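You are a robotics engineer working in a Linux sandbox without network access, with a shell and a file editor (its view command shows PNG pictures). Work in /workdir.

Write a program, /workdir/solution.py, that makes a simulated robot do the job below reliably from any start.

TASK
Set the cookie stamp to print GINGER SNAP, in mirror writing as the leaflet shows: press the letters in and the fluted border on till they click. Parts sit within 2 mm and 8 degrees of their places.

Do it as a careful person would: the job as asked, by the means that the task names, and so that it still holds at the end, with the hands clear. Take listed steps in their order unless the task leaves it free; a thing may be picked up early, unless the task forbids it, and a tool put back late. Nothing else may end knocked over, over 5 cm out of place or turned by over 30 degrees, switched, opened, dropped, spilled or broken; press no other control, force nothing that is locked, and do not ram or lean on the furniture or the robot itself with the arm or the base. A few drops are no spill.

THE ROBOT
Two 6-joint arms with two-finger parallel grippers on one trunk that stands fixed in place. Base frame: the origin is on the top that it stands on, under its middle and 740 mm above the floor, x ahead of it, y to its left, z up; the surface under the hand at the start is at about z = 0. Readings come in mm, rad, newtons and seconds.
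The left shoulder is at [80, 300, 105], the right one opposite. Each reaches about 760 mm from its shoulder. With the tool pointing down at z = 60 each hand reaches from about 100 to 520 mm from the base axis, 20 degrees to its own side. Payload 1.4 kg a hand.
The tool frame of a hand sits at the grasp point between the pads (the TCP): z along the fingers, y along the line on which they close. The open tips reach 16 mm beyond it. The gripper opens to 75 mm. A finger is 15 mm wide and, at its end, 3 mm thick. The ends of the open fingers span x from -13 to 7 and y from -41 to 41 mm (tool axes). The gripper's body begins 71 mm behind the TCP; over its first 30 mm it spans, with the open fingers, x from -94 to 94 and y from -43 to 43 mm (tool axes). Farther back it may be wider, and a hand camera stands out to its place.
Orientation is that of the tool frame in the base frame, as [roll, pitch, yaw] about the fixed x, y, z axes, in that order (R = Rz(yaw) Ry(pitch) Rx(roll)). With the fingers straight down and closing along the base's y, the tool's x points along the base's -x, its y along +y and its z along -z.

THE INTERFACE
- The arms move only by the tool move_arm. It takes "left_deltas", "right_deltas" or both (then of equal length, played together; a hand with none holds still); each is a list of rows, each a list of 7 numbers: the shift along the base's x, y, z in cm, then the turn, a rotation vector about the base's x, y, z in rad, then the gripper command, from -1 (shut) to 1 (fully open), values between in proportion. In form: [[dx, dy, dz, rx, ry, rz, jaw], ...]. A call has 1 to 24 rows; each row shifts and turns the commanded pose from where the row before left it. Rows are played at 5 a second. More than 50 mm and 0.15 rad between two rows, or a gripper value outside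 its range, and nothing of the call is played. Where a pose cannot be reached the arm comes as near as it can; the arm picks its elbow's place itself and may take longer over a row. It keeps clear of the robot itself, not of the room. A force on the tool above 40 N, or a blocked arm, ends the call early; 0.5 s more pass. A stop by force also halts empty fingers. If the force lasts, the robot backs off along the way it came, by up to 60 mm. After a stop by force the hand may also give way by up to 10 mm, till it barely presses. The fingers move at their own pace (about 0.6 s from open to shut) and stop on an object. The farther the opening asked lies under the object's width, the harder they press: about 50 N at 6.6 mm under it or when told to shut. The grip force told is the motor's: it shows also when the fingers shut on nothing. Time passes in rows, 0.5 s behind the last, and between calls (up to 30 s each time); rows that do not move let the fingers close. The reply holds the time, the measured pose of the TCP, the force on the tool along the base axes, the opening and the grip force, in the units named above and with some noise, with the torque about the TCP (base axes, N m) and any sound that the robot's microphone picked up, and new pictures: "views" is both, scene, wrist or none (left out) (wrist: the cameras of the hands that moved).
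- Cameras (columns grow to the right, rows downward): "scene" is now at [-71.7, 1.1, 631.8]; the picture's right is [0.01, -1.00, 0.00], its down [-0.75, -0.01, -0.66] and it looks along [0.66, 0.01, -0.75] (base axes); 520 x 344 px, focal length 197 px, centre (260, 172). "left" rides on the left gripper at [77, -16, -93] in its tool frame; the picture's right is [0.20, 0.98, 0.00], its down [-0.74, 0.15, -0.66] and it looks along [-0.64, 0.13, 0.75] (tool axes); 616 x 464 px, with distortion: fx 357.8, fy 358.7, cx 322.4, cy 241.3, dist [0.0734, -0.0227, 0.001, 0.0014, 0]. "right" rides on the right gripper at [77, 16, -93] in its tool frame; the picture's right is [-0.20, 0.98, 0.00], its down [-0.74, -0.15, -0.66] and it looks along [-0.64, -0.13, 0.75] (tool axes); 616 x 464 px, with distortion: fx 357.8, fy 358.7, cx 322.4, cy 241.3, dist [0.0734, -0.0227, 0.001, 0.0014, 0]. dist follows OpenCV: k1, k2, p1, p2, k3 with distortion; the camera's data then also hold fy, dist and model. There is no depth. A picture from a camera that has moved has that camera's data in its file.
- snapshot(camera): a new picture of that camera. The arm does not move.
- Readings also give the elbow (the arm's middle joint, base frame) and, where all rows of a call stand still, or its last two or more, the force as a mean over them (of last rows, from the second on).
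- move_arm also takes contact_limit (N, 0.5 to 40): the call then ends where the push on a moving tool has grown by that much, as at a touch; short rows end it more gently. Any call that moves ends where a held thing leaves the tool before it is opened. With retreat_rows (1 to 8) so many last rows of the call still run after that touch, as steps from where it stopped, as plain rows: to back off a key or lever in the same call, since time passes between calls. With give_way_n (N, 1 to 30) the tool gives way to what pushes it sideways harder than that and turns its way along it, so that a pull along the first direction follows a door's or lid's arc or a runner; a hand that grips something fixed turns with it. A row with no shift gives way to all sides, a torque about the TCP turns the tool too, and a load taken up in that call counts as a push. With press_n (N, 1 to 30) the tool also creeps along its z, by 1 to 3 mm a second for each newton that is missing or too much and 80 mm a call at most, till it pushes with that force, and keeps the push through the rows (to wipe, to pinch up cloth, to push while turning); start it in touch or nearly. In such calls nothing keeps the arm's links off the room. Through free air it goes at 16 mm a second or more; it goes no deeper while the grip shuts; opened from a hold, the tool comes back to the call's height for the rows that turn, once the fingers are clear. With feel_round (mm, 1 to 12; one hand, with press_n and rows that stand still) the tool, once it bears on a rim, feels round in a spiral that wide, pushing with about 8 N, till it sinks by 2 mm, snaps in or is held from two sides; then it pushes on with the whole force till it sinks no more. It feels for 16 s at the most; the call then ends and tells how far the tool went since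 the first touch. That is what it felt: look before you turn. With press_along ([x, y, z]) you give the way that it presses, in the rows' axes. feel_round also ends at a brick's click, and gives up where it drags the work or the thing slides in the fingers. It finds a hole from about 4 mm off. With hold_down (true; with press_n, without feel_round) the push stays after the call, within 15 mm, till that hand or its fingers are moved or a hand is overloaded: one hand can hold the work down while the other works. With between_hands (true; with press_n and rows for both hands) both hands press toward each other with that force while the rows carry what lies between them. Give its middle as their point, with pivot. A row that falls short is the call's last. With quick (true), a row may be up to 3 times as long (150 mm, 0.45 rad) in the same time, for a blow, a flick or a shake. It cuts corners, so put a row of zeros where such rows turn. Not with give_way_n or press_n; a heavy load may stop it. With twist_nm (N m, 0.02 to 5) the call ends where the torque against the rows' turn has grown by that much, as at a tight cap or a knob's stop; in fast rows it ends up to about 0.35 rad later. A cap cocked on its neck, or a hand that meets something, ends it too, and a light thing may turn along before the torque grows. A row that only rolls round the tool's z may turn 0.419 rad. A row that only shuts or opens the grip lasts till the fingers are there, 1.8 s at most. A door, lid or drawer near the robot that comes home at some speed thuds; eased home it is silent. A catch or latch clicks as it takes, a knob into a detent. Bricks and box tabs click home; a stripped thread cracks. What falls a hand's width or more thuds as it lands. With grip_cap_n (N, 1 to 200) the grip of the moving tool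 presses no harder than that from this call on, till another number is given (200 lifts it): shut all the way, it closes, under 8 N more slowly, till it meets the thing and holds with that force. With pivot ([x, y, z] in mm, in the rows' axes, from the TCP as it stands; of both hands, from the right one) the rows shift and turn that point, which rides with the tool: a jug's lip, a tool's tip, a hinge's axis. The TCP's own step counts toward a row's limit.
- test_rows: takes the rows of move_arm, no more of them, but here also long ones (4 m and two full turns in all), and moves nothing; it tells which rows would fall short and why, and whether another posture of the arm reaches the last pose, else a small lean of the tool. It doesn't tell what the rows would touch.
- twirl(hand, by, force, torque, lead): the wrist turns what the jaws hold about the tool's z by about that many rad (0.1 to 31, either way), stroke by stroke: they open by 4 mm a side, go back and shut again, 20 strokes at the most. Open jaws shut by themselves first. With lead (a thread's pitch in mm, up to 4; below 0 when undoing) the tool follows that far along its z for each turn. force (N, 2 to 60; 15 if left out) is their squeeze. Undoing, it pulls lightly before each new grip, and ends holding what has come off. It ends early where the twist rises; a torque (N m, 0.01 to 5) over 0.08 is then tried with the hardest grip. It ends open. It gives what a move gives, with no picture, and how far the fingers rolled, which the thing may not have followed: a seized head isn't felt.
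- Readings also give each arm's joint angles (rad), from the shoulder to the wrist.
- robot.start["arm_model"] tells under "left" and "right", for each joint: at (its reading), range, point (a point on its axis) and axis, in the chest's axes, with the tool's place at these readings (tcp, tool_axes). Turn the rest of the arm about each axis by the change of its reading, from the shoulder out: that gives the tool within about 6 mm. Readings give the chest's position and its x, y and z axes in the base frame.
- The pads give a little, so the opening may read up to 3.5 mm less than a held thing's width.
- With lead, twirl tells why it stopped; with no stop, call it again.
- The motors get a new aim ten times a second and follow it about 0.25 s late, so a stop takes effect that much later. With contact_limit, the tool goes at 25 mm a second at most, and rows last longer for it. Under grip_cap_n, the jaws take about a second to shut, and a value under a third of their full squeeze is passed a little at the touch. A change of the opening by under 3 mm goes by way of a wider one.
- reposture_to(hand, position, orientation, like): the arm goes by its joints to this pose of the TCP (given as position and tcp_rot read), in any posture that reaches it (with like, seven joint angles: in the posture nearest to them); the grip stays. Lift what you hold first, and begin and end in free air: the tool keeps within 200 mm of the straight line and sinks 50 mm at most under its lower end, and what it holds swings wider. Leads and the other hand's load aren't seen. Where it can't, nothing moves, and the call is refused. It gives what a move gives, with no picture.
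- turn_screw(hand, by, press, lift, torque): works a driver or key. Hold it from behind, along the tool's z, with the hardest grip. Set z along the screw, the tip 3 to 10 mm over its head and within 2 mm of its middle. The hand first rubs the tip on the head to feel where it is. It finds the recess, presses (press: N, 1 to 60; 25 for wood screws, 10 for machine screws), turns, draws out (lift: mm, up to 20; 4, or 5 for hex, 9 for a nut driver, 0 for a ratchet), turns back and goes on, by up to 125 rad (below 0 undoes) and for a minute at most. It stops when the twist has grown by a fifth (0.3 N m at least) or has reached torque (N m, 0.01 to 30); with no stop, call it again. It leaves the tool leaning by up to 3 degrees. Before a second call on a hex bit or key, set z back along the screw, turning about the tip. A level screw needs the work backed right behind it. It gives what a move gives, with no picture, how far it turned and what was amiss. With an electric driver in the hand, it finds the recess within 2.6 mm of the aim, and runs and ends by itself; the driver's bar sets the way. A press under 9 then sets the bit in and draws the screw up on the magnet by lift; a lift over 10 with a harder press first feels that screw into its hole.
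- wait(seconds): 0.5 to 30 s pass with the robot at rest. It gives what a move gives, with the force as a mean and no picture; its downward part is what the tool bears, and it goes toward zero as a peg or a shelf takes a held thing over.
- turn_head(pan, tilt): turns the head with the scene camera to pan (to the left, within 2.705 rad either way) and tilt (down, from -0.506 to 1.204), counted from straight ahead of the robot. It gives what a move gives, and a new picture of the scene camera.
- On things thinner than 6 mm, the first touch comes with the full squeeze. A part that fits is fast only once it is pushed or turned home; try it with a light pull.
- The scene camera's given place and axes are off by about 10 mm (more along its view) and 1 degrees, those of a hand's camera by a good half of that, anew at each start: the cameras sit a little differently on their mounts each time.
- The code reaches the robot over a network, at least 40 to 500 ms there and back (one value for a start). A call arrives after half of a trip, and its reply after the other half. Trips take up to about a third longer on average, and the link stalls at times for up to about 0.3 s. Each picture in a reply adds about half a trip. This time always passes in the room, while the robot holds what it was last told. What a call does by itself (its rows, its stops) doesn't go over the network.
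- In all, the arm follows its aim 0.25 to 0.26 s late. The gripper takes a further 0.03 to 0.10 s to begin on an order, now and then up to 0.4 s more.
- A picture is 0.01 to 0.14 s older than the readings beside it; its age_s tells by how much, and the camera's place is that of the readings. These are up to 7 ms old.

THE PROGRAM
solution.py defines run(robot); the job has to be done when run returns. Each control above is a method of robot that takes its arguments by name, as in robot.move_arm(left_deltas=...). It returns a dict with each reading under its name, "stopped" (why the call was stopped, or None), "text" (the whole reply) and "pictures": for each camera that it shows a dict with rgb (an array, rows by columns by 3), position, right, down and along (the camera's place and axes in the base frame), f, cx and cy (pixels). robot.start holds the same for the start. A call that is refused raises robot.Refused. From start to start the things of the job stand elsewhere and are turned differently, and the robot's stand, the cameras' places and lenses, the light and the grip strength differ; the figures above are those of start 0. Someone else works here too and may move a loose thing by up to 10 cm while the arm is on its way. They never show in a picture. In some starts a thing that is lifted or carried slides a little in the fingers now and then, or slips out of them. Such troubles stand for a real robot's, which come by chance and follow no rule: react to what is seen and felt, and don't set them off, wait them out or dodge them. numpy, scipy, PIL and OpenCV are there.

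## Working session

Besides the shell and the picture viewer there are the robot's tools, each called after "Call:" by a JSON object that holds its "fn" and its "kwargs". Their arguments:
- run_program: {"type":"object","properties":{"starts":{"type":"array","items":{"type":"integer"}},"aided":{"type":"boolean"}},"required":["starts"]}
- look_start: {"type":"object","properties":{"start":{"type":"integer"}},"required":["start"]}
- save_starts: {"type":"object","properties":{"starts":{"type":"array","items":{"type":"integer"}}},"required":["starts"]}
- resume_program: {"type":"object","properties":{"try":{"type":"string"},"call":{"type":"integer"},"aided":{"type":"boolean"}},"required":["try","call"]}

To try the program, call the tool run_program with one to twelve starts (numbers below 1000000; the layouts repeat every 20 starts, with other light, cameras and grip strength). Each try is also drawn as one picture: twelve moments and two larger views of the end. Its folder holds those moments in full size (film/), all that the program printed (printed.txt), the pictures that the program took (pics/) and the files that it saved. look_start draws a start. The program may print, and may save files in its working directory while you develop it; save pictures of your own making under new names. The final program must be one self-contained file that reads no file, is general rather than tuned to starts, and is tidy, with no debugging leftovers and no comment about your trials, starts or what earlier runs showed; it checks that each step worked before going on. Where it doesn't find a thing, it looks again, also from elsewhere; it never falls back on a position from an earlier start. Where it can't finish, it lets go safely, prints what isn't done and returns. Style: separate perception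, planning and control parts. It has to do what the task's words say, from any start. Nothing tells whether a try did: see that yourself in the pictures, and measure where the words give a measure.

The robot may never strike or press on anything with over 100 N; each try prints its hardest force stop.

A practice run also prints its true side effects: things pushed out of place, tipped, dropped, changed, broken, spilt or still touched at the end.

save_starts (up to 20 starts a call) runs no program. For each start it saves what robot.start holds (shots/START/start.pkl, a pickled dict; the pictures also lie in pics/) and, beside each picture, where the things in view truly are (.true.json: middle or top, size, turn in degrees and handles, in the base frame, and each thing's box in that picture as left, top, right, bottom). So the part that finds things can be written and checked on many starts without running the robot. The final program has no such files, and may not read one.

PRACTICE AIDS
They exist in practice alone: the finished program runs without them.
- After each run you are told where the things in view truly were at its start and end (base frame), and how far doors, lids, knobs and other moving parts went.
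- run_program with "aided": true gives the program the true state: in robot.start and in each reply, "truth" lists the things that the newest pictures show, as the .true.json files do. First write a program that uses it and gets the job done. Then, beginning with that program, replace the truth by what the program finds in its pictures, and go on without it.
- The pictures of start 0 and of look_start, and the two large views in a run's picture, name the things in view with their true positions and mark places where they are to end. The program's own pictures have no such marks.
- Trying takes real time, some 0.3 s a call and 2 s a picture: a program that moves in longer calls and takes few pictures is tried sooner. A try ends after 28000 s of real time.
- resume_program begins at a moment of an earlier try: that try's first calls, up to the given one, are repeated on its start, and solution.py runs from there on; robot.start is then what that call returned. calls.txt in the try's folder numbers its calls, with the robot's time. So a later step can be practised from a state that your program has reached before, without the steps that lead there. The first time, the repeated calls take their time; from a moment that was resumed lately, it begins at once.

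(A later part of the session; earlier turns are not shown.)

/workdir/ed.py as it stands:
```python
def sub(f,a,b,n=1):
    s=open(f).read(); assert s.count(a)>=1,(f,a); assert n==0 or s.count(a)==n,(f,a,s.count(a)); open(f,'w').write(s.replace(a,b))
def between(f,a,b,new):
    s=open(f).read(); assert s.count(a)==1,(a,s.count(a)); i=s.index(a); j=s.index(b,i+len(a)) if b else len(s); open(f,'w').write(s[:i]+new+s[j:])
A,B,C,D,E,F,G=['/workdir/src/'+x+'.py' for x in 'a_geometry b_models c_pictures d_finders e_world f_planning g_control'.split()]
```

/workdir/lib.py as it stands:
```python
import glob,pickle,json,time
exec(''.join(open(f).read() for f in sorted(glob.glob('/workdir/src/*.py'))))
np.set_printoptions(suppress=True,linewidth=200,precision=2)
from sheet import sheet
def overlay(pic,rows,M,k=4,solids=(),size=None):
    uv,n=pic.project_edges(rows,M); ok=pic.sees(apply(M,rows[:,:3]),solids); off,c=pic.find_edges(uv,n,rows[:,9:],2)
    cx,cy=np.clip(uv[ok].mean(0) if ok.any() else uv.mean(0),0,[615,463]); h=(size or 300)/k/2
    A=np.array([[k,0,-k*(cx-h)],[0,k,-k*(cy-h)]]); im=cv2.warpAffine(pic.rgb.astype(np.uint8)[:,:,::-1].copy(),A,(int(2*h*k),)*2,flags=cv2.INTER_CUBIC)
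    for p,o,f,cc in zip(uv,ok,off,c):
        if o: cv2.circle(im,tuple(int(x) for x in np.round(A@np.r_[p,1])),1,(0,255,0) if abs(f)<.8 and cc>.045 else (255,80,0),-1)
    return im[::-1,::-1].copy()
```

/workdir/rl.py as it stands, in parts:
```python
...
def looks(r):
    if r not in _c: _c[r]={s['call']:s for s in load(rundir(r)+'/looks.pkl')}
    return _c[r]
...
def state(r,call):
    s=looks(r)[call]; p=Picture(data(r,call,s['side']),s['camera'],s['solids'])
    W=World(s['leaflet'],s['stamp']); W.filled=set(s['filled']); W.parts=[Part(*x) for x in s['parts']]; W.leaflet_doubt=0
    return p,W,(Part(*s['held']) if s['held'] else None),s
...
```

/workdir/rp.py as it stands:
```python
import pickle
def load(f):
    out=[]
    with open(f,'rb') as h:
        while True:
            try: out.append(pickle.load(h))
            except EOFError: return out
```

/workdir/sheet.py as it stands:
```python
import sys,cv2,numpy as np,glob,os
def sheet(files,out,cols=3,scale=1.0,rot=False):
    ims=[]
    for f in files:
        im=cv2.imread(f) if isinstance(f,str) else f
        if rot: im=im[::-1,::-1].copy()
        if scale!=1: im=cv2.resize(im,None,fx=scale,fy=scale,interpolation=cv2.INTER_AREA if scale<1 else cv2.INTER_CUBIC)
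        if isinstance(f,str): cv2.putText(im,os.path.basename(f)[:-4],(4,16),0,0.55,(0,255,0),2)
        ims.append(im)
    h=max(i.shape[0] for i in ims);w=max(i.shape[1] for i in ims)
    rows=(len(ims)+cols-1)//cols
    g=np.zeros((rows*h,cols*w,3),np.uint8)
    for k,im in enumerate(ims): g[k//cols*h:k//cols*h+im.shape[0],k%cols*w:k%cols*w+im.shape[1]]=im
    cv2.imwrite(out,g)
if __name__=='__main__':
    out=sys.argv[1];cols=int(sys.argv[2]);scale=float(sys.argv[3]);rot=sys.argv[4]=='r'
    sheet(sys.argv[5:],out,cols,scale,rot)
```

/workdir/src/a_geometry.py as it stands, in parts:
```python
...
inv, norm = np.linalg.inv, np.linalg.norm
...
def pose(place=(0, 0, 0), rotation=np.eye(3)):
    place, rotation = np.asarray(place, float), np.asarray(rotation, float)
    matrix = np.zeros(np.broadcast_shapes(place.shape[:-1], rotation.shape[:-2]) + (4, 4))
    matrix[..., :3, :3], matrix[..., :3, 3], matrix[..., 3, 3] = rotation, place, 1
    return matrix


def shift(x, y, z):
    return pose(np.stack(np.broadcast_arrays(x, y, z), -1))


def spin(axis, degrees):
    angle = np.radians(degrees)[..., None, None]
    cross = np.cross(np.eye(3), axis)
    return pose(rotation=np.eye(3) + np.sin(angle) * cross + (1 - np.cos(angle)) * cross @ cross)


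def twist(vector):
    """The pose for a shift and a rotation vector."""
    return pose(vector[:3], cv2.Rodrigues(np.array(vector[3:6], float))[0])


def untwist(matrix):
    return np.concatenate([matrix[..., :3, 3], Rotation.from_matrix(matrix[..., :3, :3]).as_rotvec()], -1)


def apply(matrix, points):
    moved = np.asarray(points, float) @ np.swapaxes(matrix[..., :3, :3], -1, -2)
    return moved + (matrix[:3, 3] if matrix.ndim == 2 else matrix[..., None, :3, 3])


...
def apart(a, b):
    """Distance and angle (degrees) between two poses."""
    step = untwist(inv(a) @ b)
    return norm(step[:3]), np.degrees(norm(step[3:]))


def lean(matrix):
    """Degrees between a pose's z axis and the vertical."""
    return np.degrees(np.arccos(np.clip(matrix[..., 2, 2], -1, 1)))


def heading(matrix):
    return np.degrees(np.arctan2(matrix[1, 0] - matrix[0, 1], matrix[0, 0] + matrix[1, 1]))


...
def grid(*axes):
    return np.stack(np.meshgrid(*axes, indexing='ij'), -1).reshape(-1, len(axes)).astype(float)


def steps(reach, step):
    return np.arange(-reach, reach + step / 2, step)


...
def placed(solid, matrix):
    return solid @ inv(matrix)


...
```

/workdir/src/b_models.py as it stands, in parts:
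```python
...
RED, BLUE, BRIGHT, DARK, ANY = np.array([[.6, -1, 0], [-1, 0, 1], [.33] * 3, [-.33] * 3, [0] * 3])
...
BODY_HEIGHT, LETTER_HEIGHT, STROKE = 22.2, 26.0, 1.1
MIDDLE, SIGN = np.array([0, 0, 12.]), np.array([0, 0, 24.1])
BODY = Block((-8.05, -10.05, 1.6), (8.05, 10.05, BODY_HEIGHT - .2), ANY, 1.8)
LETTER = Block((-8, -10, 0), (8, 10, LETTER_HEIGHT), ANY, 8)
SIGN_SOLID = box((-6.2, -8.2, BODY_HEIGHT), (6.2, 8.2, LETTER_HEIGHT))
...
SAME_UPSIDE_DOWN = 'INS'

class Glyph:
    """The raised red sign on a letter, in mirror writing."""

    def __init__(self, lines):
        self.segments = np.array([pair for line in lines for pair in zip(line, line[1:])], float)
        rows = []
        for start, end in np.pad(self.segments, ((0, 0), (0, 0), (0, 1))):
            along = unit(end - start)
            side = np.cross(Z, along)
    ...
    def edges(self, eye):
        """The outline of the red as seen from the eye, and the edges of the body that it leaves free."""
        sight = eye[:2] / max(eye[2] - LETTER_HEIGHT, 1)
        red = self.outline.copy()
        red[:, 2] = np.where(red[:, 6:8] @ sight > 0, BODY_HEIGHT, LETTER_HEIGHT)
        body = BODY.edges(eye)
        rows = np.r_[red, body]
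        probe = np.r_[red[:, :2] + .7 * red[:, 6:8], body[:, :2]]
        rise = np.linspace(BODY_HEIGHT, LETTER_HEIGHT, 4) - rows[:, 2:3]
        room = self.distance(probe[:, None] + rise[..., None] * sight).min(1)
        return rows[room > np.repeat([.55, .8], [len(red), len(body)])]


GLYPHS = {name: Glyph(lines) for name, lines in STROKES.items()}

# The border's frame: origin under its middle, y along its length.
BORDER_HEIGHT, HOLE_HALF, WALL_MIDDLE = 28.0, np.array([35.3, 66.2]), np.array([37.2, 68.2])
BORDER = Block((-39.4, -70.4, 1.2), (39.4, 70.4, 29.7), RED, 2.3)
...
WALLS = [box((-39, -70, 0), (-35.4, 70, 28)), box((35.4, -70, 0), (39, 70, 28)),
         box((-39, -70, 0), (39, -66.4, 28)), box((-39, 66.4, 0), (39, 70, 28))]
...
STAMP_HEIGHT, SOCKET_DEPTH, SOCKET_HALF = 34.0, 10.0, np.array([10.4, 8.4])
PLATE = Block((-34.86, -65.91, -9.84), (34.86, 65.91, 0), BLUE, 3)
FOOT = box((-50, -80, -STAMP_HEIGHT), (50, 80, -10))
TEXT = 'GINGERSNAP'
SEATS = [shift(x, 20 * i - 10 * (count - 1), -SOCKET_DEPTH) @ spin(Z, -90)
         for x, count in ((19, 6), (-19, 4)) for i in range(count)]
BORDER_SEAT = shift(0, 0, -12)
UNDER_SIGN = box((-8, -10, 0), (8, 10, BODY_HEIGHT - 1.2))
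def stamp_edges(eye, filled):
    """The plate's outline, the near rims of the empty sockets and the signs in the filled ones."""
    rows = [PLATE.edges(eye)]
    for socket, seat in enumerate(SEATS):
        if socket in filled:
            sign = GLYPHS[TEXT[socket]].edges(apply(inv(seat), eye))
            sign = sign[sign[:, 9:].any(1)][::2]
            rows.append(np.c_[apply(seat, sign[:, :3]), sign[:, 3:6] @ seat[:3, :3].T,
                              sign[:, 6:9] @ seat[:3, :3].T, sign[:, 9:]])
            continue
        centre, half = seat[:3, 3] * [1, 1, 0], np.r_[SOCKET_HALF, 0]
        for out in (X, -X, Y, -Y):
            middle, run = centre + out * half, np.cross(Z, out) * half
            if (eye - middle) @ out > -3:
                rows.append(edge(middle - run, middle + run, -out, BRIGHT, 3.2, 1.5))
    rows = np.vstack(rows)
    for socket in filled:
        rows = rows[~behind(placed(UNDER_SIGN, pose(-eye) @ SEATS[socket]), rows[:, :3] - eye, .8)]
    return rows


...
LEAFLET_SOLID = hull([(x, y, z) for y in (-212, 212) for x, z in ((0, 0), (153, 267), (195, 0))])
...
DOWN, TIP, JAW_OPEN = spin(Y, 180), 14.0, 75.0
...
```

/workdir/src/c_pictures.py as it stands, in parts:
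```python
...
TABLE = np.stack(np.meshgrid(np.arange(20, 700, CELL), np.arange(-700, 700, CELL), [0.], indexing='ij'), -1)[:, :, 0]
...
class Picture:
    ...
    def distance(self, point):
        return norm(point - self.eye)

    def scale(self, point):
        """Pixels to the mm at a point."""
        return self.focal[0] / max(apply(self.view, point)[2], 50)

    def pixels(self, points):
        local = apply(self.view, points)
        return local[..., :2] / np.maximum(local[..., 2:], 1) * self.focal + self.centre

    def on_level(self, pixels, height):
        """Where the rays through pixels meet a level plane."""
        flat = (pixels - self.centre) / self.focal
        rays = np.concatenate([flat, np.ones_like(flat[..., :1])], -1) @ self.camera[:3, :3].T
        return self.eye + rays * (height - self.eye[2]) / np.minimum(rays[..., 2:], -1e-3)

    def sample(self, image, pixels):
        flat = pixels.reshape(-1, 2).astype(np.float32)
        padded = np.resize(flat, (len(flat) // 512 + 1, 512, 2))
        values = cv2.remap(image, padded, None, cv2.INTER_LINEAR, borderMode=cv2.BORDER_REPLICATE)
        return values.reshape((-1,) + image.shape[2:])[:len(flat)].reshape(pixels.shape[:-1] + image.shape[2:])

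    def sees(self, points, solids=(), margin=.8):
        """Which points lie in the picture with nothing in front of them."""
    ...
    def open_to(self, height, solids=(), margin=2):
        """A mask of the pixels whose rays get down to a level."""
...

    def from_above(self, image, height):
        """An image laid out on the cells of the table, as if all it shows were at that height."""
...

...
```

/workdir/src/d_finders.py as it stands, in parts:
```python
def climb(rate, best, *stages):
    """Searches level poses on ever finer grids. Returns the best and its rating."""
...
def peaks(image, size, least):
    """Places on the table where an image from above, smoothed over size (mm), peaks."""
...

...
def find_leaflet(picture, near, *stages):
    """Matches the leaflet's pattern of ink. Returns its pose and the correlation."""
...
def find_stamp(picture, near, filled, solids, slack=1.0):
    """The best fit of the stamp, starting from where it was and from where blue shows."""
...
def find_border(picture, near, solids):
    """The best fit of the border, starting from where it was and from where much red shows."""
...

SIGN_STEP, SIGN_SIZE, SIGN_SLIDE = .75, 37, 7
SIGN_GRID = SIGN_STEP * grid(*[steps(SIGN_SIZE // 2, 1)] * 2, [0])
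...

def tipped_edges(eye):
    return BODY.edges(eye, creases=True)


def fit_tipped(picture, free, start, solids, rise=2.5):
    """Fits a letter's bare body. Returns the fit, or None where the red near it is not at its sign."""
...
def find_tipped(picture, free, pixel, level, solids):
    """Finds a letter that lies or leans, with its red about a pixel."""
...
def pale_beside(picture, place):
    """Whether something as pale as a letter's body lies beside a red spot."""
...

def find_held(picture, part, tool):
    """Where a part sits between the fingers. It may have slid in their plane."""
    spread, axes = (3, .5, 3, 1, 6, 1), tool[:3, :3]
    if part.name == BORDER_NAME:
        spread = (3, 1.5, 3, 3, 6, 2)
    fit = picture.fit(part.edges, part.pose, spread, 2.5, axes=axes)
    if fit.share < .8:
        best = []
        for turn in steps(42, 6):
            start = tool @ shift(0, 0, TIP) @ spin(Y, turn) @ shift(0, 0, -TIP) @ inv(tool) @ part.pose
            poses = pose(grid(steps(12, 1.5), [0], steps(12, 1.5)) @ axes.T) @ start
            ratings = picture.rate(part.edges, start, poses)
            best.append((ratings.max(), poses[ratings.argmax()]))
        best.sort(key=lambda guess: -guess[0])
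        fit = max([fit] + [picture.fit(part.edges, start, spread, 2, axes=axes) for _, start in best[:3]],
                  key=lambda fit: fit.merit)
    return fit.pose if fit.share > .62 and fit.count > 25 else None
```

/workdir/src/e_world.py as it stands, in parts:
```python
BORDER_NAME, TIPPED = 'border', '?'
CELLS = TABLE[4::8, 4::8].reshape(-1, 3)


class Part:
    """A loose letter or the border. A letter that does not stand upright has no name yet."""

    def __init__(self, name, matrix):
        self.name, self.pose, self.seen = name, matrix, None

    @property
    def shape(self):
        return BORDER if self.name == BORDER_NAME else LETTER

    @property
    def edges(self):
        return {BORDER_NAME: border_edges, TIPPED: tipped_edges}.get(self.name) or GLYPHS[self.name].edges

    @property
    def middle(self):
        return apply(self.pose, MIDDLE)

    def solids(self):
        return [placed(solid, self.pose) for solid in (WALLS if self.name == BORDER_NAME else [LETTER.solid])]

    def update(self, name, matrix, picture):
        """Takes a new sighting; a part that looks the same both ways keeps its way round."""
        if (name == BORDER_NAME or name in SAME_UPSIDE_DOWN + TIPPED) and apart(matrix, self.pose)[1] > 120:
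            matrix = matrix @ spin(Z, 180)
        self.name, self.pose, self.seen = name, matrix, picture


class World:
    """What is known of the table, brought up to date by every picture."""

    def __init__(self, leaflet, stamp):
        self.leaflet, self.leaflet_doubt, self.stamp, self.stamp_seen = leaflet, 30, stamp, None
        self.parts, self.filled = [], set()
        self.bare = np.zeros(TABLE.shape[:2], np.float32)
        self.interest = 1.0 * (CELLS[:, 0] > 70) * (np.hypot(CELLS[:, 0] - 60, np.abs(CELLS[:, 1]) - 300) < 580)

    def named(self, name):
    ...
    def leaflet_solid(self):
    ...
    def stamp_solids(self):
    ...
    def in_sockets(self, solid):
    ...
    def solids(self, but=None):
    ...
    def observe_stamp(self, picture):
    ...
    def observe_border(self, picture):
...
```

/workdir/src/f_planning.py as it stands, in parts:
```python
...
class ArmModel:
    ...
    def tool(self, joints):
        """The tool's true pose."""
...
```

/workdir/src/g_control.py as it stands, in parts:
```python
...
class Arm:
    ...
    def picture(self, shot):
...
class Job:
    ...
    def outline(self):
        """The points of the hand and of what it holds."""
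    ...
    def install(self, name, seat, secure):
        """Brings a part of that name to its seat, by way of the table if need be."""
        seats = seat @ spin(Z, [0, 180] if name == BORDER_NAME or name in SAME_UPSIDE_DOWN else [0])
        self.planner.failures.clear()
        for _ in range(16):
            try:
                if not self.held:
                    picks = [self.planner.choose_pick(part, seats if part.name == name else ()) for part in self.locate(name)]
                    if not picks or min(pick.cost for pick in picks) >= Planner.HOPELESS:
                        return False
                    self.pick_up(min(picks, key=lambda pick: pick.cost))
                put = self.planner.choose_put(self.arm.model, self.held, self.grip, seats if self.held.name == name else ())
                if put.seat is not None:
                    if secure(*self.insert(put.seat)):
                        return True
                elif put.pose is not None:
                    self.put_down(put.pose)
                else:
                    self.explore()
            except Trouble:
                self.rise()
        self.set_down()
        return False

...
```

View /workdir/tmp/a.png

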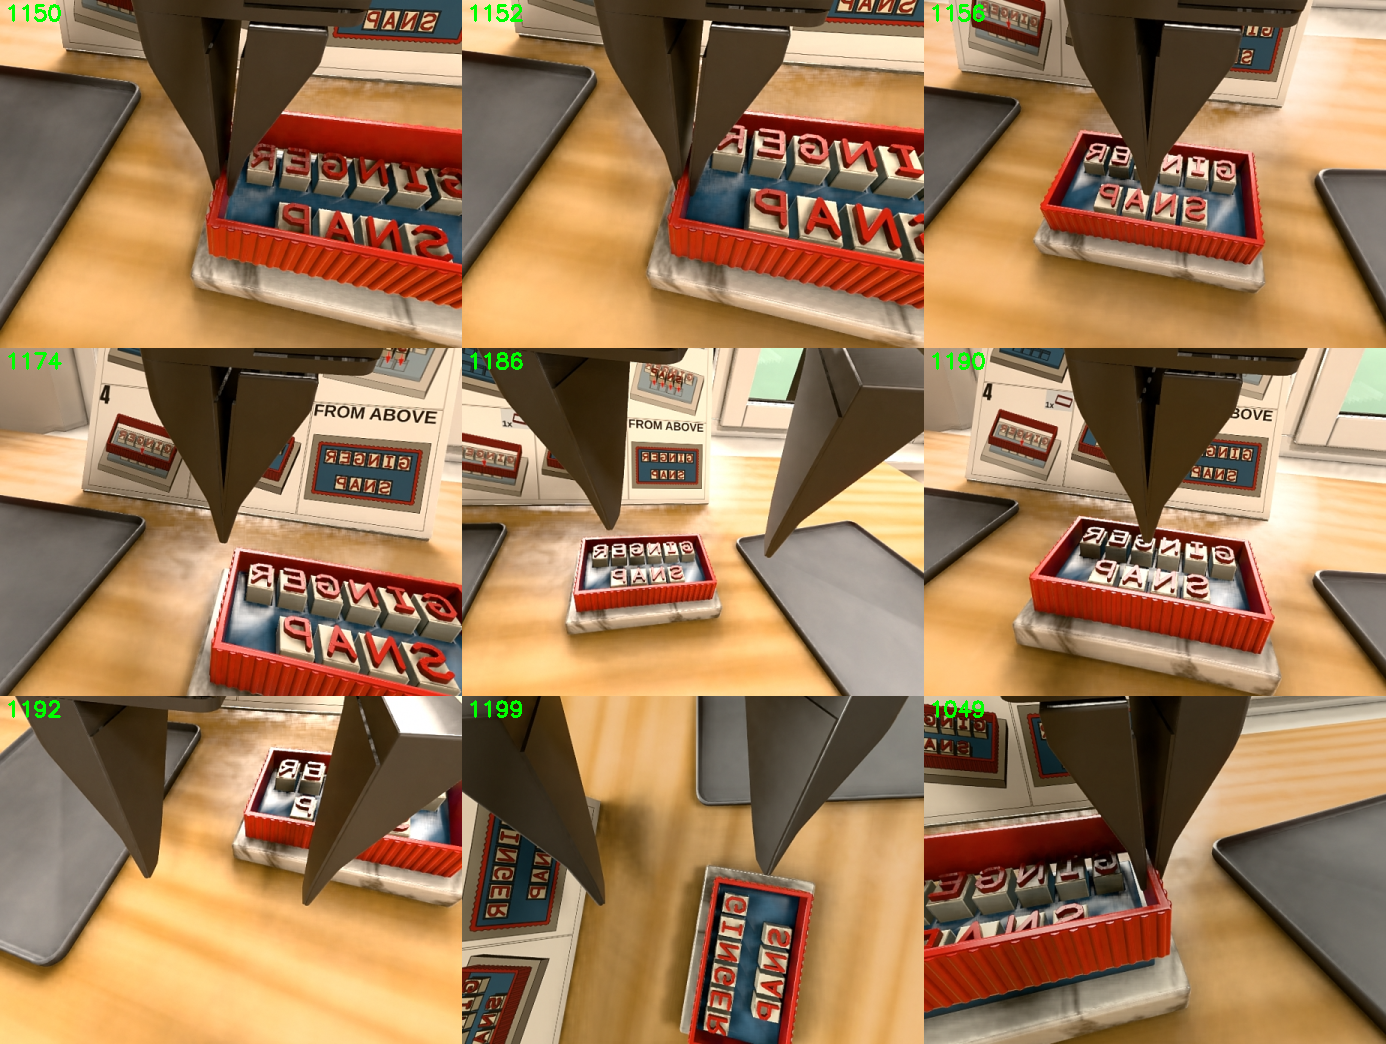

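```bash
cd /workdir && cp -r src src_v1 && python - <<'EOF'
from ed import *
between(D,"SIGN_STEP, SIGN_SIZE, SIGN_SLIDE =","def tipped_edges",'''SIGN_STEP, SIGN_SIZE, SIGN_SLIDE = .75, 39, 8
SIGN_GRID = SIGN_STEP * grid(*[steps(SIGN_SIZE // 2, 1)] * 2, [0])
SIGN_KEYS = [(name, turn) for name in GLYPHS for turn in range(0, 180 if name in SAME_UPSIDE_DOWN else 360, 10)]
SIGN_RISES = np.linspace(BODY_HEIGHT, LETTER_HEIGHT, 6) - SIGN[2]
GLARES = 0, .5, .9


def on_face(points):
    return (np.abs(points) < (7.6, 9.6)).all(-1)


@lru_cache
def sign_masks():
    """Every glyph, and the face that it stands on, at every turn."""
    places = [(name, apply(spin(Z, -turn), SIGN_GRID)[:, :2]) for name, turn in SIGN_KEYS]
    masks = [(np.clip(.5 - GLYPHS[name].distance(points), 0, 1), on_face(points)) for name, points in places]
    return np.float32(masks).swapaxes(0, 1).reshape(2, -1, SIGN_SIZE, SIGN_SIZE)


def sign_match(layers, face, red, seen):
    """How well glyphs, given layer by layer, correlate with patches of red. Glare may pale their tops."""
    whole, matches = np.max(layers, 0), []
    area = np.maximum(face, whole > .5)
    count, total, squares = area @ seen.T + 1e-3, area @ (red * seen).T, area @ (red ** 2 * seen).T
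    for glare in GLARES:
        model = area * (whole - glare * layers[-1])
        mean = model @ seen.T / count
        spread = (model ** 2 @ seen.T - count * mean ** 2 + 5) * (squares - total ** 2 / count + .004 * count)
        matches.append((model @ (red * seen).T - mean * total) / np.sqrt(spread) - .04 * glare)
    return np.max(matches, 0), count / area.sum(-1, keepdims=True)


def likeness(picture, name, matrix, solids):
    """How well a glyph at a pose matches the red there (1: fully), and what share of it is in view."""
    points, eye = grid(steps(12, .6), steps(14, .6), [SIGN[2]]), apply(inv(matrix), picture.eye)
    rays = points[:, :2] + SIGN_RISES[:, None, None] * (eye - points)[:, :2] / max(eye[2] - SIGN[2], 1)
    layers = np.clip(.5 - GLYPHS[name].distance(rays) * picture.scale(matrix[:3, 3]) / 2.5, 0, 1)
    points = apply(matrix, points)
    red, seen = picture.sample(picture.red, picture.pixels(points)), picture.sees(points, solids)
    match, in_view = sign_match(layers, on_face(rays[0]), red, 1. * seen)
    return match, in_view[0]


class Reading(namedtuple('Reading', 'name fit match in_view')):
    @property
    def score(self):
        return self.match + .4 * self.fit.share


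def read_as(picture, name, start, solids):
    fit = picture.fit(GLYPHS[name].edges, start, (4, 4, 2, .7, .7, 8), 1.6, solids)
    return Reading(name, fit, *likeness(picture, name, fit.pose, solids))


def read_letter(picture, pixel, level, solids):
    """The likeliest readings of an upright letter whose red lies about a pixel, the best first."""
    centre = picture.on_level(pixel, level + SIGN[2])
    span = steps(SIGN_SIZE // 2 + SIGN_SLIDE, 1)
    points = centre + SIGN_STEP * grid(span, span, [0])
    red, seen = (np.lib.stride_tricks.sliding_window_view(np.float32(image).reshape(len(span), -1), (SIGN_SIZE,) * 2)
                 .reshape(-1, SIGN_SIZE ** 2)
                 for image in (picture.sample(picture.red, picture.pixels(points)), picture.sees(points, solids)))
    sight = (picture.eye - centre)[:2] / (picture.eye - centre)[2]
    glyphs, faces = sign_masks()

    def layer(masks, rise):
        return np.roll(masks, np.round(-sight * rise / SIGN_STEP).astype(int), (1, 2)).reshape(len(masks), -1)

    match, in_view = sign_match([layer(glyphs, rise) for rise in SIGN_RISES], layer(faces, SIGN_RISES[0]), red, seen)
    match *= np.minimum(in_view + .3, 1)
    slides, tried, readings = SIGN_STEP * grid(*[steps(SIGN_SLIDE, 1)] * 2, [0]), [], []
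    for index in np.argsort(-match.max(1))[:40]:
        name, turn = SIGN_KEYS[index]
        if len(tried) > 4 or match[index].max() < max(match.max() - .15, .35):
            break
        if not any(name == other and abs((turn - angle + 180) % 360 - 180) < 40 for other, angle in tried):
            tried.append((name, turn))
            start = pose(centre + slides[match[index].argmax()] - SIGN) @ spin(Z, turn)
            readings.append(read_as(picture, name, start, solids))
    return sorted(readings, key=lambda reading: -reading.score)


''')
EOF
cat > v3.py <<'EOF'
from rl import *
r=sys.argv[1]; part=int(sys.argv[2]); out=[]
for c in list(looks(r))[part::2]:
    p,W,h,s=state(r,c)
    if len(W.filled)>9 and c%5: continue
    W.observe_stamp(p)
    if not h or h.name!='border': W.observe_border(p)
    walls=[x for q in W.named('border') for x in q.solids()]; solids=[*W.stamp_solids(),*walls]
    free=p.open_to(LETTER_HEIGHT,[W.leaflet_solid()])*p.open_to(0,walls+W.in_sockets(SIGN_SOLID),3)
    spots=peaks(p.from_above(p.red*free,LETTER_HEIGHT),20,.05)+Z*LETTER_HEIGHT
    T=[t for t in s['truth'] if t['name'].endswith('block') and 'letter' in t['name'] and t['centre'][2]<25]
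    for spot in spots[norm(spots-p.eye,axis=1)<420][:16]:
        if (np.abs(apply(inv(W.stamp),p.on_level(p.pixels(spot),52))[:2])<(60,90)).all(): continue
        t0=time.time(); R=read_letter(p,p.pixels(spot),2,solids); dt=time.time()-t0
        t=min(T,key=lambda t:norm(np.array(t['centre'][:2])+[-12,-2]-spot[:2]),default=None)
        if t and norm(np.array(t['centre'][:2])+[-12,-2]-spot[:2])>25: t=None
        out.append(dict(c=c,spot=spot,t=t,R=[(x.name,x.fit.pose,x.fit.share,x.fit.count,float(x.match),float(x.in_view)) for x in R],d=p.distance(spot),el=np.degrees(np.arcsin((p.eye-spot)[2]/p.distance(spot))),dt=dt))
pickle.dump(out,open(f'tmp/read{part}.pkl','wb'))
EOF
cat > v4.py <<'EOF'
from rl import *
O=sorted(sum([pickle.load(open(f'tmp/read{i}.pkl','rb')) for i in (0,1)],[]),key=lambda o:o['c'])
def right(o,x):
    t=o['t']; per=180 if x[0] in 'INS' else 360
    return t and t['name'][7].upper()==x[0] and abs((heading(x[1])-t['yaw']+per/2)%per-per/2)<15
print(len(O),'spots; true',sum(bool(o['t']) for o in O),'time',np.mean([o['dt'] for o in O]))
G=[o for o in O if o['R'] and right(o,o['R'][0])]; print('right',len(G))
f=lambda x:'%s m%.2f s%.2f n%d v%.2f'%(x[0],x[4],x[2],x[3],x[5])
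for k,n in ((4,'match'),(2,'share')): print(n,np.percentile([o['R'][0][k] for o in G],[0,2,5,10,25,50,90]))
print('score',np.percentile([o['R'][0][4]+.4*o['R'][0][2] for o in G],[0,2,5,10,25,50,90]))
B=[o for o in O if o['R'] and not right(o,o['R'][0])]
for o in sorted(B,key=lambda o:-(o['R'][0][4]+.4*o['R'][0][2]))[:25]: print(o['c'],o['t'] and o['t']['name'][7],'d%.0f el%.0f'%(o['d'],o['el']),[f(x) for x in o['R'][:3]])
print('weak right')
for o in sorted(G,key=lambda o:(o['R'][0][4]+.4*o['R'][0][2]))[:14]: print(o['c'],'d%.0f el%.0f'%(o['d'],o['el']),[f(x) for x in o['R'][:2]])
EOF
export OMP_NUM_THREADS=1; time (python v3.py 014 0 & python v3.py 014 1; wait); python v4.py
```

```text
526 spots; true 237 time 0.05623840288517593
right 226
match [0.45 0.76 0.82 0.85 0.89 0.93 0.96]
share [0.5  0.67 0.73 0.79 0.88 0.93 0.99]
score [0.67 1.05 1.1  1.18 1.25 1.3  1.34]
209 r d290 el19 ['N m0.88 s0.94 n45 v0.48', 'A m0.85 s0.71 n37 v0.62', 'A m0.85 s0.53 n25 v0.57']
51 n d374 el26 ['R m0.84 s0.97 n83 v1.00', 'N m0.82 s1.00 n79 v1.00', 'A m0.84 s0.69 n55 v1.00']
107 r d265 el17 ['A m0.86 s0.73 n60 v1.00', 'A m0.84 s0.68 n54 v1.00', 'I m0.81 s0.64 n54 v1.00']
102 r d248 el15 ['A m0.86 s0.70 n58 v1.00', 'I m0.78 s0.68 n57 v1.00', 'A m0.81 s0.54 n45 v1.00']
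177 s d278 el30 ['A m0.88 s0.59 n29 v0.62', 'A m0.80 s0.49 n26 v0.78', 'A m0.65 s0.68 n34 v0.61']
23 g d345 el31 ['S m0.74 s0.79 n58 v1.00', 'G m0.76 s0.75 n65 v1.00', 'G m0.65 s0.74 n64 v1.00']
755 None d318 el22 ['P m0.86 s0.46 n24 v0.70']
229 None d252 el34 ['A m0.89 s0.36 n17 v0.44', 'A m0.91 s0.31 n16 v0.40', 'P m0.86 s0.22 n10 v0.48']
128 r d224 el26 ['R m0.75 s0.70 n37 v0.58', 'A m0.80 s0.54 n37 v0.75', 'A m0.77 s0.51 n29 v0.64']
125 r d226 el25 ['R m0.78 s0.61 n31 v0.55', 'A m0.84 s0.42 n30 v0.70', 'A m0.77 s0.42 n25 v0.69']
226 r d268 el19 ['A m0.73 s0.69 n29 v0.27', 'I m0.75 s0.49 n17 v0.28', 'A m0.78 s0.37 n15 v0.25']
270 None d310 el27 ['A m0.87 s0.28 n22 v1.00', 'P m0.85 s0.31 n26 v1.00', 'I m0.79 s0.43 n37 v1.00']
347 None d269 el32 ['A m0.81 s0.42 n25 v0.92', 'I m0.78 s0.41 n34 v1.00', 'P m0.78 s0.26 n22 v1.00']
242 None d338 el21 ['P m0.79 s0.48 n32 v1.00', 'P m0.26 s0.31 n14 v1.00']
624 None d291 el34 ['P m0.87 s0.25 n22 v1.00', 'A m0.83 s0.28 n23 v1.00', 'A m0.79 s0.25 n21 v1.00']
281 None d199 el44 ['A m0.72 s0.60 n26 v0.55', 'A m0.69 s0.43 n23 v0.52', 'P m0.44 s0.68 n36 v0.52']
881 None d396 el37 ['P m0.83 s0.32 n29 v1.00', 'A m0.84 s0.28 n24 v1.00', 'A m0.74 s0.32 n27 v1.00']
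202 a d157 el13 ['I m0.72 s0.59 n41 v0.76', 'A m0.64 s0.77 n60 v0.87', 'P m0.67 s0.57 n43 v0.87']
361 None d129 el54 ['A m0.69 s0.65 n17 v0.43', 'A m0.66 s0.52 n15 v0.42', 'P m0.75 s0.27 n8 v0.45']
344 None d279 el34 ['A m0.78 s0.42 n35 v1.00', 'I m0.78 s0.38 n35 v1.00', 'P m0.83 s0.25 n19 v0.98']
350 None d257 el29 ['A m0.78 s0.40 n31 v1.00', 'P m0.80 s0.26 n17 v0.96', 'I m0.75 s0.34 n27 v1.00']
723 None d324 el22 ['P m0.75 s0.48 n29 v0.77', 'P m0.55 s0.52 n33 v0.81']
881 None d411 el36 ['A m0.79 s0.38 n32 v1.00', 'P m0.73 s0.29 n26 v1.00', 'P m0.68 s0.22 n20 v1.00']
749 None d340 el25 ['P m0.78 s0.35 n19 v0.71', 'P m0.53 s0.49 n25 v0.74']
974 None d333 el26 ['P m0.75 s0.41 n28 v1.00', 'P m0.49 s0.42 n29 v1.00']
weak right
104 d131 el22 ['I m0.45 s0.56 n45 v1.00', 'A m0.49 s0.38 n27 v0.99']
209 d326 el17 ['N m0.77 s0.50 n53 v1.00', 'A m0.80 s0.42 n39 v1.00']
151 d405 el21 ['G m0.68 s0.78 n68 v1.00', 'P m0.63 s0.80 n67 v1.00']
55 d373 el32 ['G m0.74 s0.67 n59 v1.00', 'S m0.65 s0.74 n58 v1.00']
61 d370 el31 ['G m0.76 s0.73 n66 v1.00', 'S m0.64 s0.70 n66 v1.00']
55 d379 el31 ['A m0.77 s0.73 n59 v1.00', 'I m0.66 s0.66 n54 v1.00']
21 d378 el28 ['A m0.77 s0.76 n59 v1.00', 'P m0.68 s0.71 n59 v1.00']
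15 d406 el31 ['G m0.79 s0.72 n62 v1.00', 'S m0.73 s0.76 n56 v1.00']
202 d128 el16 ['G m0.75 s0.83 n75 v1.00', 'S m0.77 s0.77 n77 v1.00']
17 d304 el46 ['N m0.81 s0.70 n74 v1.00', 'A m0.74 s0.37 n33 v1.00']
49 d375 el37 ['G m0.83 s0.67 n66 v1.00']
74 d334 el26 ['R m0.82 s0.69 n59 v1.00', 'N m0.62 s0.77 n64 v1.00']
49 d390 el36 ['A m0.84 s0.67 n57 v1.00', 'A m0.75 s0.53 n44 v1.00']
102 d127 el31 ['I m0.90 s0.53 n45 v1.00']
real	0m56.479s
user	1m48.812s
sys	0m1.169s
```

```bash
cd /workdir && python - <<'EOF'
from ed import *
between(B,'''        sight = eye[:2] / max(eye[2] - LETTER_HEIGHT, 1)
''','''GLYPHS = ''','''        sight = eye[:2] / max(eye[2] - LETTER_HEIGHT, 1)
        red = self.outline.copy()
        red[:, 2] = np.where(red[:, 6:8] @ sight > 0, BODY_HEIGHT, LETTER_HEIGHT)
        red[~on_face(red[:, :2] + .5 * red[:, 6:8] + (BODY_HEIGHT - red[:, 2:3]) * sight), 9:] = ANY
        body = BODY.edges(eye, creases=CREASES)
        rows = np.r_[red, body]
        probe = np.r_[red[:, :2] + .7 * red[:, 6:8], body[:, :2]]
        rise = np.linspace(BODY_HEIGHT, LETTER_HEIGHT, 4) - rows[:, 2:3]
        room = self.distance(probe[:, None] + rise[..., None] * sight).min(1)
        return rows[room > np.repeat([.55, .8], [len(red), len(body)])]


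CREASES = True
''')
sub(D,'''def on_face(points):
    return (np.abs(points) < (7.6, 9.6)).all(-1)


''','')
sub(B,'''class Glyph:''','''def on_face(points):
    """Which points in the plane lie on the face that bears the sign."""
    return (np.abs(points) < (7.6, 9.6)).all(-1)


class Glyph:''')
sub(B,"sign = sign[sign[:, 9:].any(1)][::2]","sign = sign[sign[:, 2] >= BODY_HEIGHT][::2]")
EOF
cat > v5.py <<'EOF'
import rl
from rl import *
import lib
r='014'; holds=[]; prev=None
for c,s in looks(r).items():
    h=s['held'] and s['held'][0]
    if h and h!=prev: holds.append([])
    if h: holds[-1].append(c)
    prev=h
for cr in (False,True):
  lib.CREASES=cr; print('creases',cr)
  for H in holds:
    s0=looks(r)[H[0]]; name=s0['held'][0]
    if name=='border' or len(H)<4 or 620<H[0]<1000: continue
    g0=np.array([inv(looks(r)[c]['tool'])@looks(r)[c]['held'][1] for c in H]); ref=g0[0]; ref=ref@twist(np.median(untwist(inv(ref)@g0),0)); V=[]; S=[]
    for c in H:
        p,W,h,s=state(r,c); p.solids=p.solids[:5]; tool=s['tool']
        f=p.fit(h.edges,tool@ref,(3,.5,3,1,6,1),1.5,axes=tool[:3,:3]); V.append(untwist(inv(ref)@inv(tool)@f.pose)*np.repeat([1,57],3)); S.append(f.share)
    V=np.array(V); print(H[0],name,len(H),'mean',V.mean(0)[[0,2,4]],'sd',V.std(0)[[0,2,4]],'share %.2f..%.2f'%(min(S),np.median(S)))
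EOF
python v5.py
```

```text
creases False
72 G 5 mean [ 0.08  0.   -0.17] sd [0.33 0.18 0.54] share 0.74..0.82
151 I 4 mean [-0.06  0.06 -0.04] sd [0.14 0.18 0.29] share 0.87..0.96
177 N 4 mean [-0.07  0.14 -0.1 ] sd [0.13 0.24 0.19] share 0.83..0.92
229 G 6 mean [-0.12  0.08 -0.06] sd [0.1  0.13 0.22] share 0.84..0.86
258 E 4 mean [-0.01  0.02  0.  ] sd [0.42 0.49 0.22] share 0.76..0.92
322 R 4 mean [-0.14  0.25 -0.12] sd [0.24 0.38 0.37] share 0.81..0.89
342 S 4 mean [ 0.02  0.07 -0.14] sd [0.16 0.16 0.29] share 0.95..0.97
433 N 4 mean [ 0.27 -0.2  -0.22] sd [0.57 0.66 0.46] share 0.83..0.90
458 A 21 mean [ 0.26  0.07 -0.36] sd [0.75 0.66 1.16] share 0.77..0.93
560 P 10 mean [-0.33  0.52 -0.41] sd [0.41 0.45 0.76] share 0.73..0.83
creases True
72 G 5 mean [ 0.06 -0.18  0.76] sd [0.32 0.23 0.19] share 0.72..0.76
151 I 4 mean [ 0.09 -0.3   0.73] sd [0.4  0.53 0.43] share 0.80..0.81
177 N 4 mean [-0.2   0.28 -0.02] sd [0.2  0.32 0.19] share 0.73..0.81
229 G 6 mean [-0.17  0.03  0.43] sd [0.28 0.4  0.37] share 0.76..0.79
258 E 4 mean [-0.26 -0.01  1.71] sd [0.69 0.8  0.29] share 0.86..0.86
322 R 4 mean [-0.23  0.26  0.3 ] sd [0.34 0.55 0.47] share 0.76..0.83
342 S 4 mean [ 0.05 -0.08 -1.02] sd [0.22 0.37 0.71] share 0.84..0.87
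433 N 4 mean [ 0.4  -0.49 -0.09] sd [0.74 0.99 0.46] share 0.77..0.78
458 A 21 mean [ 0.22 -0.06 -0.43] sd [0.79 0.89 1.15] share 0.78..0.88
560 P 10 mean [-0.9   0.82  0.95] sd [0.59 0.82 1.28] share 0.67..0.79
```

```bash
cd /workdir && python - <<'EOF'
from ed import *
sub(B,"BODY.edges(eye, creases=CREASES)","BODY.edges(eye)")
sub(B,"CREASES = True\n","")
between(D,"def find_held(",None,'''def find_held(picture, part, tool):
    """Where a part sits between the fingers, or None. It is taken to have slid only if the picture clearly says so."""
    axes, give = tool[:3, :3], 2 if part.name == BORDER_NAME else 1
    firm, loose = (.6, .3 * give, .6, .5 * give, 1.5, .5), (4, .5 * give, 4, give, 8, give)
    fit = picture.fit(part.edges, part.pose, firm, 1.5, axes=axes)
    if fit.share < .8:
        guesses = []
        for turn in steps(42, 6):
            start = tool @ shift(0, 0, TIP) @ spin(Y, turn) @ shift(0, 0, -TIP) @ inv(tool) @ part.pose
            poses = pose(grid(steps(12, 1.5), [0], steps(12, 1.5)) @ axes.T) @ start
            ratings = picture.rate(part.edges, start, poses)
            guesses.append((ratings.max(), poses[ratings.argmax()]))
        starts = [part.pose] + [start for _, start in sorted(guesses, key=lambda guess: -guess[0])[:3]]
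        slid = max((picture.fit(part.edges, start, loose, 2, axes=axes) for start in starts), key=lambda fit: fit.share)
        if slid.share > max(fit.share + .15, .7) and slid.count > 30:
            fit = slid
    return fit.pose if fit.share > .6 and fit.count > 25 else None


''')
sub(D,'''def tipped_edges''','''def read_again(picture, name, near, solids):
    """Looks for a known letter near its last place."""
    rate = partial(picture.rate, GLYPHS[name].edges, near, solids=solids, width=.7)
    return read_as(picture, name, climb(rate, near, (12, 1.5, 4, 4))[0], solids)


def tipped_edges''')
open(E,'w').write('''BORDER_NAME, TIPPED = 'border', '?'
CELLS = TABLE[4::8, 4::8].reshape(-1, 3)


def view_quality(rays):
    """How well a letter can be read along rays from the camera."""
    distance = norm(rays, axis=-1)
    return np.clip((430 - distance) / 130, 0, 1) * np.clip((-rays[..., 2] / distance - .4) / .25, 0, 1)


def ways_round(name):
    return spin(Z, [0, 180] if name == BORDER_NAME or name in SAME_UPSIDE_DOWN + TIPPED else [0])


class Part:
    """A loose letter or the border. A letter that does not stand upright has no name yet."""

    def __init__(self, name, matrix):
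        self.name, self.pose, self.seen, self.evidence = name, matrix, None, 0

    @property
    def shape(self):
        return BORDER if self.name == BORDER_NAME else LETTER

    @property
    def edges(self):
        return {BORDER_NAME: border_edges, TIPPED: tipped_edges}.get(self.name) or GLYPHS[self.name].edges

    @property
    def middle(self):
        return apply(self.pose, MIDDLE)

    def solids(self):
        return [placed(solid, self.pose) for solid in (WALLS if self.name == BORDER_NAME else [LETTER.solid])]

    def update(self, matrix, picture):
        """Takes a new sighting; a part that looks the same both ways keeps its way round."""
        self.pose = min(matrix @ ways_round(self.name), key=lambda turned: apart(turned, self.pose)[1])
        self.seen = picture

    def take(self, reading, weight, picture):
        """Counts a reading for or against the letter's name and turn."""
        agrees = reading.name == self.name and any(
            apart(turned, self.pose)[1] < 40 for turned in reading.fit.pose @ ways_round(self.name))
        self.evidence = min(self.evidence + (weight if agrees else -weight), 1.5)
        if agrees or self.evidence < 0:
            self.name, self.evidence = reading.name, abs(self.evidence)
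            self.update(reading.fit.pose, picture)


class World:
    """What is known of the table, brought up to date by every picture."""

    def __init__(self, leaflet, stamp):
        self.leaflet, self.leaflet_doubt, self.stamp, self.stamp_seen = leaflet, 30, stamp, None
        self.parts, self.filled, self.framed, self.unclicked = [], set(), False, set()
        self.bare = np.zeros(TABLE.shape[:2], np.float32)
        self.interest = 1.0 * (CELLS[:, 0] > 70) * (np.hypot(CELLS[:, 0] - 60, np.abs(CELLS[:, 1]) - 300) < 580)

    def named(self, name):
        return [part for part in self.parts if part.name == name]

    def letters(self):
        return [part for part in self.parts if part.name != BORDER_NAME]

    def leaflet_solid(self):
        return placed(LEAFLET_SOLID, self.leaflet)

    def stamp_solids(self):
        return [placed(solid, self.stamp) for solid in (FOOT, PLATE.solid)]

    def in_sockets(self, solid, but=None):
        return [placed(solid, self.stamp @ SEATS[socket]) for socket in self.filled - {but}]

    def walls(self):
        borders = [Part(BORDER_NAME, self.stamp @ BORDER_SEAT)] if self.framed else self.named(BORDER_NAME)
        return [solid for border in borders for solid in border.solids()]

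    def solids(self, but=None):
        loose = [solid for part in self.parts if part is not but for solid in part.solids()]
        return [self.leaflet_solid(), *self.stamp_solids(), *self.in_sockets(LETTER.solid), *loose,
                *(self.walls() if self.framed else ())]

    def wonder_about(self, place, radius, weight):
        self.interest += weight * np.exp(-.5 * (norm(CELLS[:, :2] - place[:2], axis=1) / radius) ** 2)

    def forget(self, part):
        if part in self.parts:
            self.parts.remove(part)
        self.wonder_about(part.middle, 70, 2)

    def loosen(self, place):
        """After a pop, what is seated near a place has to be pressed again."""
        local = apply(inv(self.stamp), place)
        self.unclicked |= {socket for socket in self.filled if norm((SEATS[socket][:3, 3] - local)[:2]) < 45}
        self.unclicked |= {BORDER_NAME} if self.framed else set()

    def observe(self, picture, held=None):
        self.observe_leaflet(picture)
        self.observe_stamp(picture)
        if not self.framed and not (held and held.name == BORDER_NAME):
            self.observe_border(picture)
        self.observe_table(picture)
        if len(self.filled) < len(TEXT):
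            self.observe_letters(picture)

    def observe_leaflet(self, picture):
        found, match = find_leaflet(picture, self.leaflet, (30, 6, 4, 2), (4, 2, 1, 1))
        if match < .8:
            found, match = find_leaflet(picture, self.leaflet, (120, 15, 12, 6), (12, 4, 4, 2))
        if match > .85:
            self.leaflet, self.leaflet_doubt = found, 0

    def observe_stamp(self, picture):
        fit = find_stamp(picture, self.stamp, self.filled, [self.leaflet_solid(), *self.walls()])
        in_place = (np.array(apart(fit.pose, self.stamp)) < (8, 3)).all()
        if fit.share > (.55 if in_place else .78) and fit.count > 85 and lean(fit.pose) < 5:
            self.stamp, self.stamp_seen = fit.pose, picture

    def observe_border(self, picture):
        known = next(iter(self.named(BORDER_NAME)), None)
        fixed = [self.leaflet_solid(), *self.stamp_solids(), *self.in_sockets(LETTER.solid)]
        fit = find_border(picture, known and known.pose, fixed)
        if fit.share > .68 and fit.count > (90 if known and apart(fit.pose, known.pose)[0] < 10 else 140):
            if not known:
                known = Part(BORDER_NAME, fit.pose)
                self.parts.append(known)
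            known.update(fit.pose, picture)

    def observe_table(self, picture):
        """Marks where bare wood shows, and loses interest in what has been seen."""
        solids, signs = self.solids(), CELLS + SIGN
        near = np.clip((430 - norm(TABLE - picture.eye, axis=-1)) / 150, 0, 1)
        weight = .7 * near * picture.from_above(picture.open_to(0, solids), 0)
        self.bare += weight * ((picture.from_above(picture.warmth, 0) > .17) - self.bare)
        seen = .4 * picture.sees(signs) + .55 * picture.sees(signs, solids)
        self.interest *= 1 - view_quality(signs - picture.eye) * seen

    def observe_letters(self, picture):
        """Reads every red spot, follows the known letters, and takes a closer look at what is left over."""
        walls = self.walls()
        solids = [*self.stamp_solids(), *self.in_sockets(LETTER.solid), *walls]
        free = (picture.open_to(LETTER_HEIGHT, [self.leaflet_solid()])
                * picture.open_to(0, walls + self.in_sockets(SIGN_SOLID), 3))
        spots = peaks(picture.from_above(picture.red * free, LETTER_HEIGHT), 20, .04) + Z * LETTER_HEIGHT
        near = spots[norm(spots - picture.eye, axis=1) < 420][:14]
        unread = [spot for spot in near if not self.read_spot(picture, spot, solids)]
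        for part in self.letters():
            if part.seen is not picture and picture.distance(part.middle) < 300:
                self.follow(picture, part, free, spots, solids)
        for spot in unread:
            self.puzzle_over(picture, spot, free, solids)

    def levels_under(self, picture, spot):
        """The heights at which a letter with its red at a spot may stand."""
        over_stamp = apply(inv(self.stamp), picture.on_level(picture.pixels(spot), STAMP_HEIGHT + 18))
        if (np.abs(over_stamp[:2]) > (60, 90)).any():
            return [2]
        return [2, STAMP_HEIGHT, STAMP_HEIGHT - 9] if self.stamp_seen is picture or not self.filled else []

    def read_spot(self, picture, spot, solids):
        readings = sorted((reading for level in self.levels_under(picture, spot)
                           for reading in read_letter(picture, picture.pixels(spot), level, solids)),
                          key=lambda reading: -reading.score)
        if not readings or not readings[0].sound:
            return False
        best, found = readings[0], Part(readings[0].name, readings[0].fit.pose)
        for socket, seat in enumerate(SEATS):
            if TEXT[socket] == best.name and any((np.array(apart(found.pose, way)) < (5, 10)).all()
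                                                 for way in self.stamp @ seat @ ways_round(best.name)):
                self.unclicked |= {socket} - self.filled
                self.filled.add(socket)
                return True
        lead = best.score - max([other.score for other in readings if other.name != best.name], default=0)
        weight = .01 + min(lead / .12, 1) * max(view_quality(found.middle - picture.eye), .1)
        part = next((part for part in self.letters() if norm(part.middle - found.middle) < 18), found)
        if part is found:
            self.parts.append(part)
        part.take(best, weight, picture)
        return True

    def follow(self, picture, part, free, spots, solids):
        """Finds a known letter again, or forgets it where its place is seen empty."""
        if not picture.sees(part.middle[None]).all():
            return
        if part.name == TIPPED:
            fit = fit_tipped(picture, free, part.pose, solids)
        else:
            reading = read_again(picture, part.name, part.pose, solids)
            fit = reading.fit if reading.score > 1 and reading.fit.share > .5 and reading.fit.count > 30 else None
        if fit:
            return part.update(fit.pose, picture)
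        around = part.middle + grid([-14, 14], [-14, 14], [12])
        in_view = picture.sample(free, picture.pixels(around)).all() and picture.sees(around, self.solids(part)).all()
        if in_view and not (norm(spots - part.middle, axis=1) < 35).any():
            self.forget(part)

    def puzzle_over(self, picture, spot, free, solids):
        """Takes an unread red spot for a tipped letter, or for a place to look at again."""
        if any(norm(part.middle - spot) < 38 for part in self.letters()) or not pale_beside(picture, spot):
            return
        levels = self.levels_under(picture, spot)[:2]
        if view_quality(spot - picture.eye) > .6 and picture.sees(spot + grid([-12, 12], [-12, 12], [0])).all():
            fits = [fit for level in levels if (fit := find_tipped(picture, free, picture.pixels(spot), level, solids))]
            if fits:
                self.parts.append(Part(TIPPED, max(fits, key=lambda fit: fit.merit).pose))
                self.parts[-1].seen = picture
                return
        self.wonder_about(spot, 15, 6 * bool(levels))

    def check_socket(self, picture, socket):
        """How high (mm) the right letter stands over its seat: inf where it is not there, None where it is unclear."""
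        name, seat = TEXT[socket], self.stamp @ SEATS[socket]
        solids = [*self.in_sockets(UNDER_SIGN, socket), *self.stamp_solids(), *self.walls()]
        poses = seat @ shift(0, 0, np.arange(0, 11.))
        start = poses[picture.rate(GLYPHS[name].edges, seat, poses, solids, .7).argmax()]
        fit = picture.fit(GLYPHS[name].edges, start, (.3, .3, 3, 1, 1, 1.5), 1.5, solids)
        reading, offset = Reading(name, fit, *likeness(picture, name, fit.pose, solids)), untwist(inv(seat) @ fit.pose)
        if self.stamp_seen is not picture or reading.in_view < .8:
            return None
        if reading.match > .7 and reading.score > 1 and norm(offset[:2]) < 2:
            return offset[2]
        return np.inf if reading.score < .8 else None

    def check_border(self, picture):
        """How high (mm) the border's highest corner stands over its seat, or None where that is unclear."""
        seat, solids = self.stamp @ BORDER_SEAT, [*self.stamp_solids(), *self.in_sockets(LETTER.solid)]
        fit = picture.fit(border_edges, seat, (.4, .4, 4, 3, 3, .4), 5, solids)
        if self.stamp_seen is not picture or fit.share < .6 or fit.count < 120:
            return None
        return (apply(inv(seat) @ fit.pose, BORDER.corners) - BORDER.corners)[:, 2].max()


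''')
sub(D,'''        return self.match + .4 * self.fit.share
''','''        return self.match + .4 * self.fit.share

    @property
    def sound(self):
        return self.score > 1.08 and self.fit.share > .62 and self.fit.count > 45 and self.in_view > .75
''')
sub(G,"seats = seat @ spin(Z, [0, 180] if name == BORDER_NAME or name in SAME_UPSIDE_DOWN else [0])","seats = seat @ ways_round(name)")
EOF
cat > v6.py <<'EOF'
from rl import *
r='014'; res=[]; bo=[]
for c in list(looks(r))[int(sys.argv[1])::2]:
    p,W,h,s=state(r,c); T=s['truth']
    if not W.filled or h: continue
    b=[t for t in T if 'fluted' in t['name']]
    if b and norm(np.subtract(b[0]['centre'],[395,90,37]))<3: W.framed=True; W.parts=[q for q in W.parts if q.name!='border']
    W.observe_stamp(p)
    if W.stamp_seen is not p: continue
    if W.framed: bo.append((c,b[0]['centre'][2]-36,W.check_border(p)))
    if c%3: continue
    for k in range(10):
        seat=apply(pose([395,90,34])@SEATS[k],[0,0,13]); there=[t for t in T if 'letter' in t['name'] and norm(t['centre']-seat)<4]
        if not there and k in W.filled: continue
        W2=W; old=set(W.filled); W.filled.add(k); v=W.check_socket(p,k); W.filled=old
        res.append((c,k,bool(there),v))
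for there in (True,False):
    v=[x[3] for x in res if x[2]==there]; f=[x for x in v if x is not None and np.isfinite(x)]
    print(there,len(v),'none',sum(x is None for x in v),'inf',[x[:2] for x in res if x[2]==there and x[3]==np.inf][:12] if there else sum(x==np.inf for x in v),'finite',len(f),np.percentile(f,[0,2,10,50,90,98,100]) if f else '',[x[:2] for x in res if not there and not x[2] and x[3] is not None and x[3]<20])
print([(c,t,v and round(float(v),1)) for c,t,v in bo])
EOF
export OMP_NUM_THREADS=1; (python v6.py 0 & python v6.py 1; wait)
```

```text
True 206 none 31 inf [] finite 175 [-0.96 -0.56 -0.34 -0.02  0.33  0.93  1.46] []
False 24 none 9 inf 15 finite 0  []
[(1156, 1.0, 2.1), (1168, 1.0, None), (1176, 1.0, -0.7), (1184, 1.0, 2.0), (1188, 1.0, -1.5), (1197, 1.0, -2.2), (1202, 1.0, -0.1), (1208, 1.0, None), (1217, 1.0, None), (1236, 0.0, -1.2), (1248, 0.0, -1.5), (1260, 0.0, -1.0), (1275, 0.0, -1.8)]
True 247 none 47 inf [(273, 0), (273, 1), (273, 2), (273, 3), (273, 4)] finite 195 [-2.2  -1.32 -0.53  0.01  0.47  0.83  1.81] []
False 33 none 8 inf 25 finite 0  []
[(1162, 1.0, None), (1174, 1.0, -0.4), (1178, 1.0, 0.2), (1186, 1.0, -2.3), (1190, 1.0, -2.3), (1194, 1.0, 0.9), (1199, 1.0, 4.5), (1204, 1.0, None), (1211, 1.0, -0.4), (1221, 1.0, None), (1242, 0.0, None), (1254, 0.0, -0.3), (1267, 0.0, None)]
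```

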